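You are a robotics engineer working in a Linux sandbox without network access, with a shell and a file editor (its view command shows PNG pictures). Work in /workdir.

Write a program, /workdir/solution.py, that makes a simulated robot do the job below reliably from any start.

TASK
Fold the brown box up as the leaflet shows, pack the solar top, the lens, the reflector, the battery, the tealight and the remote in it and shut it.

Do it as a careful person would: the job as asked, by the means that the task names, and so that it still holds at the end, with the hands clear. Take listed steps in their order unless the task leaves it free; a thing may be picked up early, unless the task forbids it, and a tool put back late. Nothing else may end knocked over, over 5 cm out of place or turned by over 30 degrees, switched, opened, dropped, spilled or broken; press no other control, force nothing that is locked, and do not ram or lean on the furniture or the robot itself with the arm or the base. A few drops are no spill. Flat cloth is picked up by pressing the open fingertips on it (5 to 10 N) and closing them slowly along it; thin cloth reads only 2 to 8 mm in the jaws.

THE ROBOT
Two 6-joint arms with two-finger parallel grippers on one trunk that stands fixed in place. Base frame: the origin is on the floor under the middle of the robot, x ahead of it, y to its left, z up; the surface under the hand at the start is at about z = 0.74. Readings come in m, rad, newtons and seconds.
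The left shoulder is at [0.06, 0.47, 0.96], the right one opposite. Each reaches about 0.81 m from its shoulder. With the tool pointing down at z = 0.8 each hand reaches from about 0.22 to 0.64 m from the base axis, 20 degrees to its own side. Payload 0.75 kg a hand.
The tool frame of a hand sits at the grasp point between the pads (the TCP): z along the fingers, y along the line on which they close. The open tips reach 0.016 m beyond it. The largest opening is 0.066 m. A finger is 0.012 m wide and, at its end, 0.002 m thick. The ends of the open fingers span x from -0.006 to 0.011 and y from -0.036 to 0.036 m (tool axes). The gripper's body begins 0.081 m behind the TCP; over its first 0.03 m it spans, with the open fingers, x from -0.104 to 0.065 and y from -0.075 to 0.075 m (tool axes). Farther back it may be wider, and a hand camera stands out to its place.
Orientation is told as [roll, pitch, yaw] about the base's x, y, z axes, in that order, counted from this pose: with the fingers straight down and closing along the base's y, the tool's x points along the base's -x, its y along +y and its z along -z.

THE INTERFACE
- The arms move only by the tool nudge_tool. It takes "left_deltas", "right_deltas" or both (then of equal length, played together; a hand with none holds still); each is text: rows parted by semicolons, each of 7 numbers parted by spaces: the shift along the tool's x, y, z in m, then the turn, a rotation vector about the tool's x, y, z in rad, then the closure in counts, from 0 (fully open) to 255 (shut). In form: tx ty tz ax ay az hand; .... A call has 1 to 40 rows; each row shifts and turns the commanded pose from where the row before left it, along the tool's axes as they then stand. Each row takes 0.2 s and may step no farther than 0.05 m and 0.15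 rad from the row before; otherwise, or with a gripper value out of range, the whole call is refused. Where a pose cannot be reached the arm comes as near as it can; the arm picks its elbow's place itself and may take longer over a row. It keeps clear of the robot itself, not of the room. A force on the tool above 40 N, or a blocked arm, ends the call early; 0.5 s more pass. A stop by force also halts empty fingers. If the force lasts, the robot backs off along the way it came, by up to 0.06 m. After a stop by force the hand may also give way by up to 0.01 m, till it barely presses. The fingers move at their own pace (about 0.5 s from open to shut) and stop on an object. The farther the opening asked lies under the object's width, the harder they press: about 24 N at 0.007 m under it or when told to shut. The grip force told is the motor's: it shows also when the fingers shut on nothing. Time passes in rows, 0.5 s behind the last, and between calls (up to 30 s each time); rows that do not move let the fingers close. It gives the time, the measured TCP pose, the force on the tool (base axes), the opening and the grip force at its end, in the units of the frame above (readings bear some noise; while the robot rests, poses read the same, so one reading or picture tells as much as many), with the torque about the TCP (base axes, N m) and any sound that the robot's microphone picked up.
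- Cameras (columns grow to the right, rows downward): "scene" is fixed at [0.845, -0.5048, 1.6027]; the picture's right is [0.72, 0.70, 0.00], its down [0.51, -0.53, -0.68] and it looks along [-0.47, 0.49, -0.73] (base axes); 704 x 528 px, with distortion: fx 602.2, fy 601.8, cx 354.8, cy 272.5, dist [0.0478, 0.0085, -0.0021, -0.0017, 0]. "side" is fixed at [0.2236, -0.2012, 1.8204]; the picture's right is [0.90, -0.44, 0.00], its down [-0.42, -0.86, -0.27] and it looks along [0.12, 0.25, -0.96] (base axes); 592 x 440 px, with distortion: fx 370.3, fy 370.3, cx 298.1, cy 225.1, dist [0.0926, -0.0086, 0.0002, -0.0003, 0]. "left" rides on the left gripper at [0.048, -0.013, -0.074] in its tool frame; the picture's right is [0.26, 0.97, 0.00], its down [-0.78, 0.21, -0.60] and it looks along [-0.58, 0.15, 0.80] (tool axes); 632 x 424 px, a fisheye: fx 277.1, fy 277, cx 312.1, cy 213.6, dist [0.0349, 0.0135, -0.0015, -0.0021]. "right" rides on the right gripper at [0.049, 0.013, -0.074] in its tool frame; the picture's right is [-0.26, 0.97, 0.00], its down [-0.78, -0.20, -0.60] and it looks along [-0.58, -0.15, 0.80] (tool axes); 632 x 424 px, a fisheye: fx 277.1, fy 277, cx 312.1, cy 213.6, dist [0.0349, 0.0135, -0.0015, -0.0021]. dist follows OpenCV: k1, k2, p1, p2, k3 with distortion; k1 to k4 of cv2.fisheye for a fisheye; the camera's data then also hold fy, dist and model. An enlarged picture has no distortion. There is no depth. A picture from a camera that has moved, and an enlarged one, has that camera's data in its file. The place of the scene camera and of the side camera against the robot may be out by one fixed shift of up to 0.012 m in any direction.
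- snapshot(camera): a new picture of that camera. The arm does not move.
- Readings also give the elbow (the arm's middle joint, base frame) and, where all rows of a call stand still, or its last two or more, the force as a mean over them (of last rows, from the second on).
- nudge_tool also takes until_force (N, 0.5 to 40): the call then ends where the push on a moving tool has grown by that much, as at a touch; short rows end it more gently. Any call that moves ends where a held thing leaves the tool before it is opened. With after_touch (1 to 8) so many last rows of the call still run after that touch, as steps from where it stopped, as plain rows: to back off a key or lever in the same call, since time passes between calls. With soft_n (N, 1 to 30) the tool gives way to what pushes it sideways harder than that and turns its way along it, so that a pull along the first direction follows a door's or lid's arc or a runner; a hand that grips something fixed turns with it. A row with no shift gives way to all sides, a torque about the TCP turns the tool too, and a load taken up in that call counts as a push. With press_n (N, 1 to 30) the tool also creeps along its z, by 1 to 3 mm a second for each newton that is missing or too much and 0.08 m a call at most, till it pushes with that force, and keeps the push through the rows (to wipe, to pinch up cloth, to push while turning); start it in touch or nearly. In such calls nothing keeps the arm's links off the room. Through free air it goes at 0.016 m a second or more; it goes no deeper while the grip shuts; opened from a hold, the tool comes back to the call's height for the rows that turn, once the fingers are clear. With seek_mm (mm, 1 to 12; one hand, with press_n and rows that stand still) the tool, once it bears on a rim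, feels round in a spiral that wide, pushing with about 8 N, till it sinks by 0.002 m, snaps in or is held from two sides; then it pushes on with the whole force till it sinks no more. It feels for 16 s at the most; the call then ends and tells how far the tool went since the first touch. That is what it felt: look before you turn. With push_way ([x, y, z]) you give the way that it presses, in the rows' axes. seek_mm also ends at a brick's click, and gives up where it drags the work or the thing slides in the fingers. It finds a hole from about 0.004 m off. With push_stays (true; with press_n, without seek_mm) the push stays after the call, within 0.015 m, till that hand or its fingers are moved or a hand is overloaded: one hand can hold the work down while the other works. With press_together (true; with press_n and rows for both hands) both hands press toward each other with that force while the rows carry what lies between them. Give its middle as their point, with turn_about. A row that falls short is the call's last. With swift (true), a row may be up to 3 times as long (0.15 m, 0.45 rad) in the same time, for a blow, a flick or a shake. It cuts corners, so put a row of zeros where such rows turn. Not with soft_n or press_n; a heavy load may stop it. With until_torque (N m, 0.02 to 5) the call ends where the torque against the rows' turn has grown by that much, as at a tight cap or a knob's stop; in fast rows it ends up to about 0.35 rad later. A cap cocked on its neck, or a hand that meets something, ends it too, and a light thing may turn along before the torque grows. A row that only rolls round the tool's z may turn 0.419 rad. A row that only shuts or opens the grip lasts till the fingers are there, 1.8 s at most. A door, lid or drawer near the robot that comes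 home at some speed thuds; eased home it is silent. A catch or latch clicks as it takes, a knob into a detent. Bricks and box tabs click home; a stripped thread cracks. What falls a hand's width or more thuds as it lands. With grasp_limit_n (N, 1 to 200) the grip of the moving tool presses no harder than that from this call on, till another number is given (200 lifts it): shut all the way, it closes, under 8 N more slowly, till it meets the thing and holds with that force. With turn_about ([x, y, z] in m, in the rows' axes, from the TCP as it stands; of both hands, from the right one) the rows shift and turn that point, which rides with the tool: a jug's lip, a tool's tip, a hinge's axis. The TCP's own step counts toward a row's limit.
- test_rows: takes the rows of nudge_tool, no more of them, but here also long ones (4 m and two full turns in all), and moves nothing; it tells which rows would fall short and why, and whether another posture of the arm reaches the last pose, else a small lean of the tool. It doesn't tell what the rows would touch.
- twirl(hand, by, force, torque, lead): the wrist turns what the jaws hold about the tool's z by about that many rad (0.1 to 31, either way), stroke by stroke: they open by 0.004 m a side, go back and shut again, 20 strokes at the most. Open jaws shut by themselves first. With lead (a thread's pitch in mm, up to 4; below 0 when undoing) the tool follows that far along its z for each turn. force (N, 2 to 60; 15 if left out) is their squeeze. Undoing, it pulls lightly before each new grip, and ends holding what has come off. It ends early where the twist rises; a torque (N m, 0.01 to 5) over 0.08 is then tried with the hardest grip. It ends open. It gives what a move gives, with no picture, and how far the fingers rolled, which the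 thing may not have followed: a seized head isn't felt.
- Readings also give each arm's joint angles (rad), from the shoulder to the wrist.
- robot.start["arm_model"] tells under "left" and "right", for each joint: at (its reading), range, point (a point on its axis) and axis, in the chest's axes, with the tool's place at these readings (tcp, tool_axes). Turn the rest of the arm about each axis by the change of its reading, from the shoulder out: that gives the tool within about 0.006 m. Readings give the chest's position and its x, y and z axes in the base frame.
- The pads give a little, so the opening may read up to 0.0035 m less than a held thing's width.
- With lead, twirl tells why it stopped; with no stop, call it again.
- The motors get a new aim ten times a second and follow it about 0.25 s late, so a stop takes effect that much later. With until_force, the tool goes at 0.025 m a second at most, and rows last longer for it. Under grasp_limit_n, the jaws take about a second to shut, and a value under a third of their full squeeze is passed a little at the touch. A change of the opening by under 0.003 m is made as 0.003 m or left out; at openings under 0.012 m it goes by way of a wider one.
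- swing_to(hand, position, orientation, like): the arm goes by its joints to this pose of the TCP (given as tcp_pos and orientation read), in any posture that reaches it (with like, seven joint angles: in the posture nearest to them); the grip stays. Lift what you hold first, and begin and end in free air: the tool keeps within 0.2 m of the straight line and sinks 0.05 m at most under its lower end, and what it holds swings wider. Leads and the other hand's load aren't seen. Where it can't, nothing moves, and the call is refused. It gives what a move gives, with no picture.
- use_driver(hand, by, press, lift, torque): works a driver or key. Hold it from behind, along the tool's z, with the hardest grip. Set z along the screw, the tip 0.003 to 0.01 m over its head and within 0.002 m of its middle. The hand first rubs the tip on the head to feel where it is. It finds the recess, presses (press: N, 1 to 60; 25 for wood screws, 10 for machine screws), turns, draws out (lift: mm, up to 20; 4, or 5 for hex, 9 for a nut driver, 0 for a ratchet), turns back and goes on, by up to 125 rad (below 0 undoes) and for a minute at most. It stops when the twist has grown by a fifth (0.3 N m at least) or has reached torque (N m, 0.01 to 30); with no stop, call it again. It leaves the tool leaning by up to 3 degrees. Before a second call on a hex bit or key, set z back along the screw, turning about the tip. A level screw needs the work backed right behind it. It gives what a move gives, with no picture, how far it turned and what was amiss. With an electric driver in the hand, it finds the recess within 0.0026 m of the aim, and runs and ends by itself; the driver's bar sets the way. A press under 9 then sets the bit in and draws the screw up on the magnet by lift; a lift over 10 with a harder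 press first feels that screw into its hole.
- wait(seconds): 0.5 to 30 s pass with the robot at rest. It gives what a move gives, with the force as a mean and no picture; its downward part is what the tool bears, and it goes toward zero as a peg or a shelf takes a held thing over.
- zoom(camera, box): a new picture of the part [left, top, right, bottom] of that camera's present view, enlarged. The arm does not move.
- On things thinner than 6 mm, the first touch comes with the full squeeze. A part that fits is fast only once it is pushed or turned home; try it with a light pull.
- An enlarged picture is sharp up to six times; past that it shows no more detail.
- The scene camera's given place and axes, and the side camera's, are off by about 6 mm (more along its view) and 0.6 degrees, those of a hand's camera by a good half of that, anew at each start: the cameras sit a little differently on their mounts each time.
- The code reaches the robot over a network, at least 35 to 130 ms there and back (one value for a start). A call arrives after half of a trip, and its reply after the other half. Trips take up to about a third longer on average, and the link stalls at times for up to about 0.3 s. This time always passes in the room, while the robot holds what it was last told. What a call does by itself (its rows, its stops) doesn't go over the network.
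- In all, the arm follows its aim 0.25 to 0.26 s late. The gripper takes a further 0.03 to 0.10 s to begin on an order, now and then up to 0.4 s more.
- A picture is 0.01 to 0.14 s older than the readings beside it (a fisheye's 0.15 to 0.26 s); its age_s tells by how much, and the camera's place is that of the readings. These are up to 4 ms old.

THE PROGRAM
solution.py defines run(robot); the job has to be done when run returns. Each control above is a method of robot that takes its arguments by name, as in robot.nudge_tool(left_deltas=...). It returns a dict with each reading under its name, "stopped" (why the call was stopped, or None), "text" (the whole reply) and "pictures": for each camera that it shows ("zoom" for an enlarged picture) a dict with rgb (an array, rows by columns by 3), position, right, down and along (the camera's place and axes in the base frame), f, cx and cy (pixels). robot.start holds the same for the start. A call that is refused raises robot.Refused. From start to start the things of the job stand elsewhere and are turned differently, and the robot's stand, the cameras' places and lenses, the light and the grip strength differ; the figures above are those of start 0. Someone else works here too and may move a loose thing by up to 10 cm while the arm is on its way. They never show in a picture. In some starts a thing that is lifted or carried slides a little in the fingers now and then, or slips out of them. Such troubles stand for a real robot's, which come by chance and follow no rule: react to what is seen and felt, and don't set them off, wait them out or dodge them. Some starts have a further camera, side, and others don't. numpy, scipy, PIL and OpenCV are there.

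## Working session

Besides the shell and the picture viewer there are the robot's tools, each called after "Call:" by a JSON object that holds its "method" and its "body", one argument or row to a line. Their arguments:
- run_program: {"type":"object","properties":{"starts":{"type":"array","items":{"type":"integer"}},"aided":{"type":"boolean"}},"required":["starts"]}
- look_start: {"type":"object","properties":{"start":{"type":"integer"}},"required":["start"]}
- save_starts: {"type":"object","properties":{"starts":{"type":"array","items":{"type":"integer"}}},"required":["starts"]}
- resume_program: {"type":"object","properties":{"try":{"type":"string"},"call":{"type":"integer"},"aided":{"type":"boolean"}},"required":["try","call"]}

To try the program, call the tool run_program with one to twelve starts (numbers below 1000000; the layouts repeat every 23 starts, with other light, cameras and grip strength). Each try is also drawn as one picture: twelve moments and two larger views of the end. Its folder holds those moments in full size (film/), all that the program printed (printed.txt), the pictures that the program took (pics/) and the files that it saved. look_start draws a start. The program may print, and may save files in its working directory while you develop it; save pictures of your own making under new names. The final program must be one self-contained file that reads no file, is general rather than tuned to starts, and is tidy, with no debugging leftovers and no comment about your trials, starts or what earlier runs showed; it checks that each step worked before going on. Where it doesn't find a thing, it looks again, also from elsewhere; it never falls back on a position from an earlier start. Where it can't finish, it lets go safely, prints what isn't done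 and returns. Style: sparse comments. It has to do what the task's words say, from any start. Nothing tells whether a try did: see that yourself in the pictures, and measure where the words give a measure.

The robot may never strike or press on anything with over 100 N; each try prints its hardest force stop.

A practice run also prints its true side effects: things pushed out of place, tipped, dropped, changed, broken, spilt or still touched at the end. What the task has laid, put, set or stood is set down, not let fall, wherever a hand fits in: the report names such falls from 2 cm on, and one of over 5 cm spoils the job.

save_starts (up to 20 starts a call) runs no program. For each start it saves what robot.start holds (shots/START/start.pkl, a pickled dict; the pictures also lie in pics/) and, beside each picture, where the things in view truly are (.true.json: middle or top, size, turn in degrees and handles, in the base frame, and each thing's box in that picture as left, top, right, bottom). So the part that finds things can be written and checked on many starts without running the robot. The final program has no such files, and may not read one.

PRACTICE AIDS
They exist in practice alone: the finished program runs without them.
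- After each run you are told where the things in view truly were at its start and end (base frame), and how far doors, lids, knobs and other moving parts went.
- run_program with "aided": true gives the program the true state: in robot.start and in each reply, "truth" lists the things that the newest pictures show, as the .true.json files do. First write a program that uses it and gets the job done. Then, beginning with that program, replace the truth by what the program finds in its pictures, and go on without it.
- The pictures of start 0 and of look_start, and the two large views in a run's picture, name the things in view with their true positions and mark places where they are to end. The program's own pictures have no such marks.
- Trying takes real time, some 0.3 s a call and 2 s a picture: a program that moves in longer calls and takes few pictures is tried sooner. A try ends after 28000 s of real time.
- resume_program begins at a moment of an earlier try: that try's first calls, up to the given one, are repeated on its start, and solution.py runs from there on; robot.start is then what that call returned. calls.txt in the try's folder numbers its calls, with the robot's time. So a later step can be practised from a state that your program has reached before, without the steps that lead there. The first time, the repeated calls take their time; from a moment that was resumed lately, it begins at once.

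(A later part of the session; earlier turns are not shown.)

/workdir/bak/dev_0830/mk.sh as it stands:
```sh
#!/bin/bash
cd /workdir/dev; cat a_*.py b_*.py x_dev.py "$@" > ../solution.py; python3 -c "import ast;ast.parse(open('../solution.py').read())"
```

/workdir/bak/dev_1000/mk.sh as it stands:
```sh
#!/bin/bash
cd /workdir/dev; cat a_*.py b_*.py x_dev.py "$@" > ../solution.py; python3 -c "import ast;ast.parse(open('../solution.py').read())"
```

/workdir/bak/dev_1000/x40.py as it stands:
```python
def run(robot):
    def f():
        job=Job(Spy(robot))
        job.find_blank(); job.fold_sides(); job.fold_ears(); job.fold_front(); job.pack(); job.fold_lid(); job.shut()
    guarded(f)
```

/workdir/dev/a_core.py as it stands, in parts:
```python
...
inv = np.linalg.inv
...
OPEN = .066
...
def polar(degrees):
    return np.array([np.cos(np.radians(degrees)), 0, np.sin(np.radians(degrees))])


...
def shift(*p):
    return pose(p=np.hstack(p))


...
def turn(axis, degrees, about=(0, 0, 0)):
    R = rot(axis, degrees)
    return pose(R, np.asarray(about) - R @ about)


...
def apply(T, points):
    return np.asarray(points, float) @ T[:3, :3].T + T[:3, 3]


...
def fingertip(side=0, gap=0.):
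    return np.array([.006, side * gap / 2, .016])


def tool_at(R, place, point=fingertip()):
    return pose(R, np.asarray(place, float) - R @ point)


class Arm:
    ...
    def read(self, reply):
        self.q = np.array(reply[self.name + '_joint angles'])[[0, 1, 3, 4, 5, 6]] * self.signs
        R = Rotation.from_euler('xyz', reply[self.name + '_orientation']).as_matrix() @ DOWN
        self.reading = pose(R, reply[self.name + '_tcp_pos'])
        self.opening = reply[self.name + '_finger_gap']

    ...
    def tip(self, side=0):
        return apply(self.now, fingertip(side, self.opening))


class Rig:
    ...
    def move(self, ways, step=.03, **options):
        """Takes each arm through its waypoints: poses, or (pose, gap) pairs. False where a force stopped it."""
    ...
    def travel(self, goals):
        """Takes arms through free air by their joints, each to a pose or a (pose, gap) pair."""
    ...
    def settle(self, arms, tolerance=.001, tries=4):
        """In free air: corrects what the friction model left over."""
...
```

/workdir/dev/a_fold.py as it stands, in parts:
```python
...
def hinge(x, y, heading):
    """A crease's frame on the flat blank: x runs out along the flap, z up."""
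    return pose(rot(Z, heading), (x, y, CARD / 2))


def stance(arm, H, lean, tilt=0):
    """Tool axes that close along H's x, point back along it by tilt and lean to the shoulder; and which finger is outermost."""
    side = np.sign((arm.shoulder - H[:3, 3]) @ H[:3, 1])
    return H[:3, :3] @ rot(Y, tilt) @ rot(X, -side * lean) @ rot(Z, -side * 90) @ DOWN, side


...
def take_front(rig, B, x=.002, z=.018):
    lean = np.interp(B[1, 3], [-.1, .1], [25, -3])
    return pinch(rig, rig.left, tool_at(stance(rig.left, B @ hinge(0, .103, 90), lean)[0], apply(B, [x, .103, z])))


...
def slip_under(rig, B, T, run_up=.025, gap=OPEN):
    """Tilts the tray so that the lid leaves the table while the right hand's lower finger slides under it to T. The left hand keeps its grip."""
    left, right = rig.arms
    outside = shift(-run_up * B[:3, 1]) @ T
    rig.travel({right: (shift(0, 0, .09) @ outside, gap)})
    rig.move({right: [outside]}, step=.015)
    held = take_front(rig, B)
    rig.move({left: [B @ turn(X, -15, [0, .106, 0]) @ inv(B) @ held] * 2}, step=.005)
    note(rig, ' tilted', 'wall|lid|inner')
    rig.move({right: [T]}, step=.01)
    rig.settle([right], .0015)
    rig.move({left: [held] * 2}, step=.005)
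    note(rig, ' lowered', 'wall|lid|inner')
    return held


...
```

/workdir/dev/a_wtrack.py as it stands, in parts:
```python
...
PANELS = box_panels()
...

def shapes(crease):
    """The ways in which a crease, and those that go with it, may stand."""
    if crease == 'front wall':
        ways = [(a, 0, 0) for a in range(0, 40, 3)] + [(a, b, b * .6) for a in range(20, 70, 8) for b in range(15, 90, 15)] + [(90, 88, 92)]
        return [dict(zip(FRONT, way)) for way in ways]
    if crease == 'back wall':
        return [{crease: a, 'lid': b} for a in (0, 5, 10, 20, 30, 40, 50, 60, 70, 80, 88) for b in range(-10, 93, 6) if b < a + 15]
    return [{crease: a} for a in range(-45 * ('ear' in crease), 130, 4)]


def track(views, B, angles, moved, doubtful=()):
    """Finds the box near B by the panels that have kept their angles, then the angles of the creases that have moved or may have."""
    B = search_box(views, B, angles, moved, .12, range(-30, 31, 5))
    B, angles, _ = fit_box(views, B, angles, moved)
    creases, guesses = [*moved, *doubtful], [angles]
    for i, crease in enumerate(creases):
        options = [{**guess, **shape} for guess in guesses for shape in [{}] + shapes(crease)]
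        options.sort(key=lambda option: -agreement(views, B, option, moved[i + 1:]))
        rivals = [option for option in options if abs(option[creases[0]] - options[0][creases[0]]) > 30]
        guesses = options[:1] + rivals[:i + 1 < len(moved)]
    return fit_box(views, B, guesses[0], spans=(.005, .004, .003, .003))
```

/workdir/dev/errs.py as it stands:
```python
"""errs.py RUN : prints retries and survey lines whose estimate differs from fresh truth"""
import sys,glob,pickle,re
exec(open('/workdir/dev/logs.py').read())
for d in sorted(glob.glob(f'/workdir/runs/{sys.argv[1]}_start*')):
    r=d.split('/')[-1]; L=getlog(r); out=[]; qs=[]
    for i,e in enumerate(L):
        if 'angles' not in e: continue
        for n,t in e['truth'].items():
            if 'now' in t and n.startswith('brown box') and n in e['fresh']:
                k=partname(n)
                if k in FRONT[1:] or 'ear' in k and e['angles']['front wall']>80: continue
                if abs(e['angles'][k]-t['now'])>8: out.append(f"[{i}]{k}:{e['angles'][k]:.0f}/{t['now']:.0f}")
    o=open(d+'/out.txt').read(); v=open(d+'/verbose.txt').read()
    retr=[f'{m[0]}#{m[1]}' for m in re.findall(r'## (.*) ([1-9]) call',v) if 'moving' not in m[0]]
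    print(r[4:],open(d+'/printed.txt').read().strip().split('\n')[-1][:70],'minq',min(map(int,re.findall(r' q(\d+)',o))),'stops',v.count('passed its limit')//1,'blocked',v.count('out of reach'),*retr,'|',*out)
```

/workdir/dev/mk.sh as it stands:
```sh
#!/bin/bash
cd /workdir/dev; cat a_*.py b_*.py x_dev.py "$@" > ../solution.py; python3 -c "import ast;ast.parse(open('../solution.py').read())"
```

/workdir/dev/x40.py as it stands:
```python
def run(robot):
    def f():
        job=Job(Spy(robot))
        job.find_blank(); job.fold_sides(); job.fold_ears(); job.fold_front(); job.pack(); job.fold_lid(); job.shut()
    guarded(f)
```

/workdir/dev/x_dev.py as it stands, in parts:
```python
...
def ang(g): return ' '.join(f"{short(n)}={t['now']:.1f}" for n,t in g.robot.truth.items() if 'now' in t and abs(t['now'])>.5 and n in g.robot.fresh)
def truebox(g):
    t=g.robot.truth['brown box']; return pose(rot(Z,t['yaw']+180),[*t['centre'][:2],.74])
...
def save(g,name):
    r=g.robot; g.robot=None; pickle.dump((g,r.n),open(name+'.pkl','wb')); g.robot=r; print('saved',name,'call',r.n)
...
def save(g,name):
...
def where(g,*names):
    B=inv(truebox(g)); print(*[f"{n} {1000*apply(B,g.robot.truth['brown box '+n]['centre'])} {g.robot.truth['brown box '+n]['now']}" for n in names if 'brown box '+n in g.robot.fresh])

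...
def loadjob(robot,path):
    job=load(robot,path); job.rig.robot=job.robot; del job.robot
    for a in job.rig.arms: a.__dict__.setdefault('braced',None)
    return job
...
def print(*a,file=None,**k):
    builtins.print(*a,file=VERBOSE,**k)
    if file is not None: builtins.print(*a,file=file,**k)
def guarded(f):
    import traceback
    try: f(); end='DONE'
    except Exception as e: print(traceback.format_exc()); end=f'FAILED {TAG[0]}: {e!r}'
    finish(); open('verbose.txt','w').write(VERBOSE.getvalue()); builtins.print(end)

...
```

```bash
cd /workdir; cat > dev/x44.py <<'EOF'
def run(robot):
    def f():
        job=loadjob(robot,'070_start48/c532'); rig=job.rig; B=job.B; left,right=rig.arms; sx=1
        for a in rig.arms: a.astray=False
        R, lower = stance(right, B @ hinge(0, 0, -90), 15 * (sx > 0), 45)
        point = fingertip(lower, OPEN)
        x, _, z = .033 * polar(22)
        P=np.array([sx * (.098 + x + .0086), -.323, max(z - .009, .003)])
        T=tool_at(R, apply(B,P), point)
        def say(t):
            Bt=inv(truebox(rig)); print(t,'low',1000*apply(Bt,right.tip(lower)),'up',1000*apply(Bt,right.tip(-lower)),'F',rig.robot.last['right_ft_force'],rig.robot.last['left_ft_force'],ang(rig))
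            where(rig,'left lid wing','lid')
        outside = shift(-.035 * B[:3, 1]) @ T
        rig.travel({right: (shift(0, 0, .09) @ outside, OPEN)})
        rig.move({right: [outside]}, step=.015); say('outside')
        held = take_front(rig, B)
        rig.move({left: [B @ turn(X, -15, [0, .106, 0]) @ inv(B) @ held] * 2}, step=.005); say('tilted')
        rig.robot.snapshot(camera='scene'); rig.robot.snapshot(camera='right')
        for d in .027,.018,.009,0:
            rig.move({right: [shift(-d*B[:3,1])@T]}, step=.01); say(f'in {d}')
        rig.robot.snapshot(camera='scene'); rig.robot.snapshot(camera='right')
    guarded(f)
EOF
dev/mk.sh x44.py
```

```text
(no output)
```

Call:
{"method": "resume_program", "body": {
  "try": "070_start48",
  "call": 532,
  "aided": true
}}

```text
start 48: the program ran to its end; ended at 1172 s after 16 calls; force stops 1, the hardest at 40 N; side effects: spares box front is still touched; spares box inner is still touched; picture: runs/071_start48/film.png
truly, at the start (base frame, m): brown box middle [0.413, -0.043, 0.741], turned 154.0 degrees; solar top middle [0.316, 0.235, 0.75], turned -12.0 degrees; brown box inside top [0.412, -0.044, 0.743], turned 154.0 degrees; lens middle [0.386, 0.327, 0.751], turned -12.0 degrees; reflector middle [0.482, 0.218, 0.752], turned -16.0 degrees; battery middle [0.477, 0.318, 0.748], turned 11.0 degrees; tealight middle [0.582, 0.234, 0.753], turned 1.0 degrees; remote middle [0.608, 0.325, 0.748], turned 36.0 degrees; brown box right side middle [0.298, 0.013, 0.741], turned to 0.0 degrees (shut 90.0, open 0.0); brown box right back ear middle [0.241, -0.106, 0.741], turned to 0.0 degrees (shut 90.0, open 0.0); brown box back wall middle [0.355, -0.162, 0.741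], turned to -0.0 degrees (shut 90.0, open 0.0); brown box right front ear middle [0.356, 0.132, 0.741], turned to -0.0 degrees (shut 90.0, open 0.0); brown box front wall middle [0.47, 0.076, 0.741], turned to -0.0 degrees (shut 90.0, open 0.0); stock carton middle [0.485, 0.645, 0.765], turned -91.0 degrees; brown box inner wall middle [0.495, 0.128, 0.741], turned to 0.0 degrees (shut 90.0, open 0.0); brown box right lid wing middle [0.192, -0.228, 0.741], turned to 0.0 degrees (shut 90.0, open 0.0)
truly, at the end (base frame, m): brown box middle [0.398, 0.186, 0.763], turned 180.0 degrees; solar top middle [0.442, 0.128, 0.786], turned -12.0 degrees; brown box inside top [0.398, 0.185, 0.765], turned 180.0 degrees; lens middle [0.36, 0.128, 0.787], turned -55.0 degrees; reflector middle [0.441, 0.181, 0.778], turned -31.0 degrees; battery middle [0.361, 0.187, 0.773], turned 89.0 degrees; tealight middle [0.361, 0.241, 0.766], turned -43.0 degrees; remote middle [0.44, 0.24, 0.761], turned -91.0 degrees; brown box inner wall middle [0.399, 0.29, 0.769], turned to 94.8 degrees (shut 90.0, open 0.0); brown box front wall middle [0.399, 0.296, 0.767], turned to 89.5 degrees (shut 90.0, open 0.0); brown box wall top middle [0.399, 0.298, 0.792], turned to 85.7 degrees (shut 90.0, open 0.0); brown box left front ear middle [0.471, 0.292, 0.767], turned to 89.6 degrees (shut 90.0, open 0.0); brown box right front ear middle [0.327, 0.293, 0.767], turned to 89.6 degrees (shut 90.0, open 0.0); brown box left lid wing middle [0.513, -0.075, 0.793], turned to 0.4 degrees (shut 90.0, open 0.0); brown box left side middle [0.499, 0.191, 0.788], turned to 90.5 degrees (shut 90.0, open 0.0); brown box right side middle [0.297, 0.192, 0.788], turned to 90.4 degrees (shut 90.0,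 open 0.0)
truly, parts that move: brown box right side turns from 90 (shut) to 0 (open) degrees: 0 at the start, -0.1 to 153.1 on the way, 90.4 at the end; brown box right back ear turns from 90 (shut) to 0 (open) degrees: 0 at the start, -52.8 to 154.2 on the way, 91.5 at the end; brown box back wall turns from 90 (shut) to 0 (open) degrees: -0 at the start, -3.2 to 12.3 on the way, 0 at the end; brown box right front ear turns from 90 (shut) to 0 (open) degrees: -0 at the start, -52.8 to 156.2 on the way, 89.6 at the end; brown box front wall turns from 90 (shut) to 0 (open) degrees: -0 at the start, -0.1 to 90.8 on the way, 89.5 at the end; brown box inner wall turns from 90 (shut) to 0 (open) degrees: 0 at the start, 0 to 110.1 on the way, 94.8 at the end; brown box right lid wing turns from 90 (shut) to 0 (open) degrees: 0 at the start, 0 to 1.4 on the way, 0.9 at the end; brown box left lid wing turns from 90 (shut) to 0 (open) degrees: 0 at the start, 0 to 0.9 on the way, 0.4 at the end
DONE
```

```bash
cd /workdir; cat runs/071_start48/verbose.txt | cut -c1-330; ls runs/071_start48/pics; python3 -c "
from PIL import Image
import glob
fs=sorted(glob.glob('runs/071_start48/pics/*.png'))[-4:]
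ims=[Image.open(f).convert('RGB') for f in fs]
W=Image.new('RGB',(1340,1060))
for i,im in enumerate(ims): W.paste(im,((i%2)*706,(i//2)*530))
W.save('/tmp/a.png'); print(fs)"
```

```text
TEXT 533 nudge_tool right joints allow a turn about the tool's z of: [3.316, -2.618]
outside low [ 130.  -363.9    1. ] up [ 132.7 -317.9   47. ] F [-21.5, -13.7, 20.9] [3.8, -4.1, -1.4] Nfear=89.6 walltop=87.5 Nside=90.4 innerwall=91.6 fwall=89.4 Flidwing=0.9
left lid wing [ 115. -264.    2.] 0.9 lid [  -2. -259.    1.] -0.0
TEXT 535 nudge_tool left joints allow a turn about the tool's z of: [3.491, -2.443]
tilted low [ 140.6 -364.5    0.8] up [ 142.5 -318.6   47.1] F [-14.7, -9.7, 19.0] [8.7, -3.3, -0.1] Nfear=89.6 walltop=85.9 innerwall=94.6 fwall=89.5 Flidwing=0.7 Ffear=89.6 Fside=90.5
left lid wing [ 117.6 -261.    47. ] 0.7
in 0.027 low [ 142.1 -364.2    0.7] up [ 144.2 -317.8   46.7] F [-19.7, -13.7, 19.4] [8.2, -3.1, 0.1] Nfear=89.6 walltop=85.8 innerwall=94.8 fwall=89.5 Flidwing=0.6 Ffear=89.6 Fside=90.5
left lid wing [ 118.6 -260.    47. ] 0.6
in 0.018 low [ 144.9 -361.7    1.1] up [ 147.2 -315.1   47.1] F [-19.9, -16.1, 21.2] [8.1, -3.3, 0.9] Nfear=89.6 walltop=85.7 innerwall=94.8 fwall=89.5 Ffear=89.6 Fside=90.5
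left lid wing [ 119.6 -260.    49. ] 0.5
in 0.009 low [ 149.  -358.2    1.3] up [ 151.5 -311.4   47.3] F [-18.2, -18.1, 20.0] [7.8, -2.6, 0.0] Nfear=89.6 walltop=85.7 innerwall=94.8 fwall=89.5 Ffear=89.6 Fside=90.5
left lid wing [ 119.5 -259.    53. ] 0.4
TEXT 546 nudge_tool stops so far: 1, the hardest at 40 N
TEXT 546 nudge_tool stopped in row 1 (right hand): the force on the tool passed its limit at 40 N (the readings are from after the stop); the commanded pose is now the measured one
stopped: stopped in row 1 (right hand): the force on the tool passed its limit at 40 N (the readings are from after the stop); the commanded pose is now the measured one
in 0 low [ 146.1 -356.8    0.8] up [ 150.4 -310.4   46.7] F [-0.9, 1.1, -0.4] [1.7, 0.8, 4.2] Nfear=89.6 walltop=85.7 Nside=90.4 innerwall=94.8 fwall=89.5 Ffear=89.6 Fside=90.5
left lid wing [ 115. -261.   53.] 0.4
589_right.json
589_right.png
599_scene.json
599_scene.png
600_right.json
600_right.png
605_scene.json
605_scene.png
606_right.json
606_right.png
['runs/071_start48/pics/599_scene.png', 'runs/071_start48/pics/600_right.png', 'runs/071_start48/pics/605_scene.png', 'runs/071_start48/pics/606_right.png']
```

View /tmp/a.png

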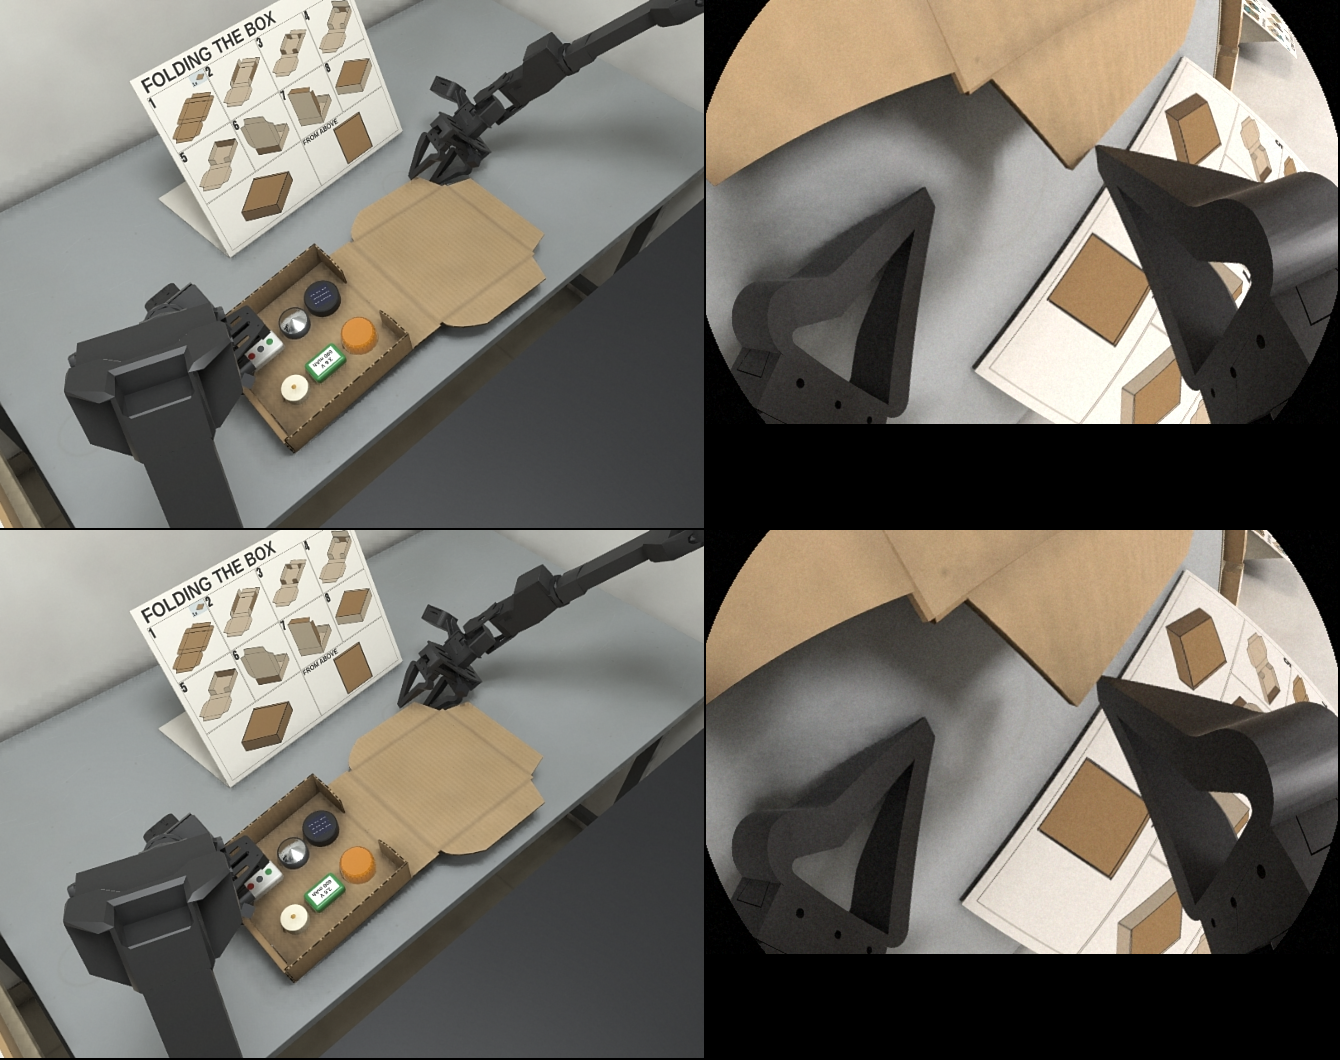

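```bash
cd /workdir; python3 - <<'EOF'
p='dev/a_fold.py'; s=open(p).read()
s=s.replace("""    outside = shift(-run_up * B[:3, 1]) @ T
""","""    inside = shift(0, 0, .009) @ T
    outside = shift(-run_up * B[:3, 1]) @ inside
""")
s=s.replace("""    rig.move({right: [T]}, step=.01)
    rig.settle([right], .0015)
    rig.move({left: [held] * 2}, step=.005)""","""    rig.move({right: [inside]}, step=.01)
    rig.settle([right], .0015)
    rig.move({right: [T]}, step=.005)
    rig.move({left: [held] * 2}, step=.005)""")
s=s.replace("max(z - .009, .003)])","max(z - .009, .005)])")
open(p,'w').write(s)
EOF
grep -n "Fbear\|ear" runs/070_start48/out.txt | cut -c1-200; python3 dev/errs.py 070
```

```text
4:creasing the near side JUMP brown box 103 [0.373, -0.087, 0.805] [0.396, -0.088, 0.745] 0.134
8:folding the far side up  q91 [-1 2 -0.0] Fside=91/0 Ffear=-41/0 Fbear=128/0 @0.396,-0.085,-1
9:folding the near side up  q88 [-1 1 -0.1] Nside=84/84 Nfear=-27/-28 Nbear=-27/-28 @0.398,-0.089,-0
10:folding the front ears in  q87 [-1 1 -0.1] Nfear=90/92 Fside=86/0 Ffear=91/0 @0.398,-0.089,-0
11:folding the back ears in  q90 [-1 1 -0.2] Nbear=91/-28 Fbear=-42/0 @0.399,-0.090,-0
12:folding the back ears in 1 q92 [-1 1 0.8] Fbear=87/0 @0.399,-0.091,-0
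start46 DONE minq 78 stops 0 blocked 0 folding the far wing in#1 |
start48 FAILED creasing the far wing: Trouble('creasing the far wing did not w minq 87 stops 4 blocked 0 folding the back ears in#1 lens#1 battery#1 creasing the far wing#1 creasing the far wing#2 |
start50 FAILED creasing the far wing: Trouble('creasing the far wing did not w minq 79 stops 4 blocked 0 battery#1 creasing the far wing#1 creasing the far wing#2 |
start51 FAILED creasing the far wing: Trouble('creasing the far wing did not w minq 89 stops 4 blocked 0 battery#1 battery#2 creasing the far wing#1 creasing the far wing#2 |
start52 DONE minq 88 stops 0 blocked 0 | [52]front wall:99/89
start53 DONE minq 83 stops 0 blocked 0 tealight#1 |
start63 DONE minq 87 stops 2 blocked 0 creasing the far wing#1 | [54]front wall:98/89
start66 FAILED creasing the far wing: Trouble('creasing the far wing did not w minq 92 stops 4 blocked 0 creasing the far wing#1 creasing the far wing#2 |
```

```bash
cd /workdir; python3 - <<'EOF'
p='dev/a_wtrack.py'; s=open(p).read()
s=s.replace("def shapes(crease):","def shapes(crease, moved):")
s=s.replace("""    return [{crease: a} for a in range(-45 * ('ear' in crease), 130, 4)]
""","""    return [{crease: a} for a in range(-45 * ('ear' in crease), 40 if PANELS[crease].parent in moved else 115, 4)]
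""")
s=s.replace("[{}] + shapes(crease)]","[{}] + shapes(crease, moved)]")
open(p,'w').write(s)
EOF
dev/mk.sh x40.py
```

```text
(no output)
```

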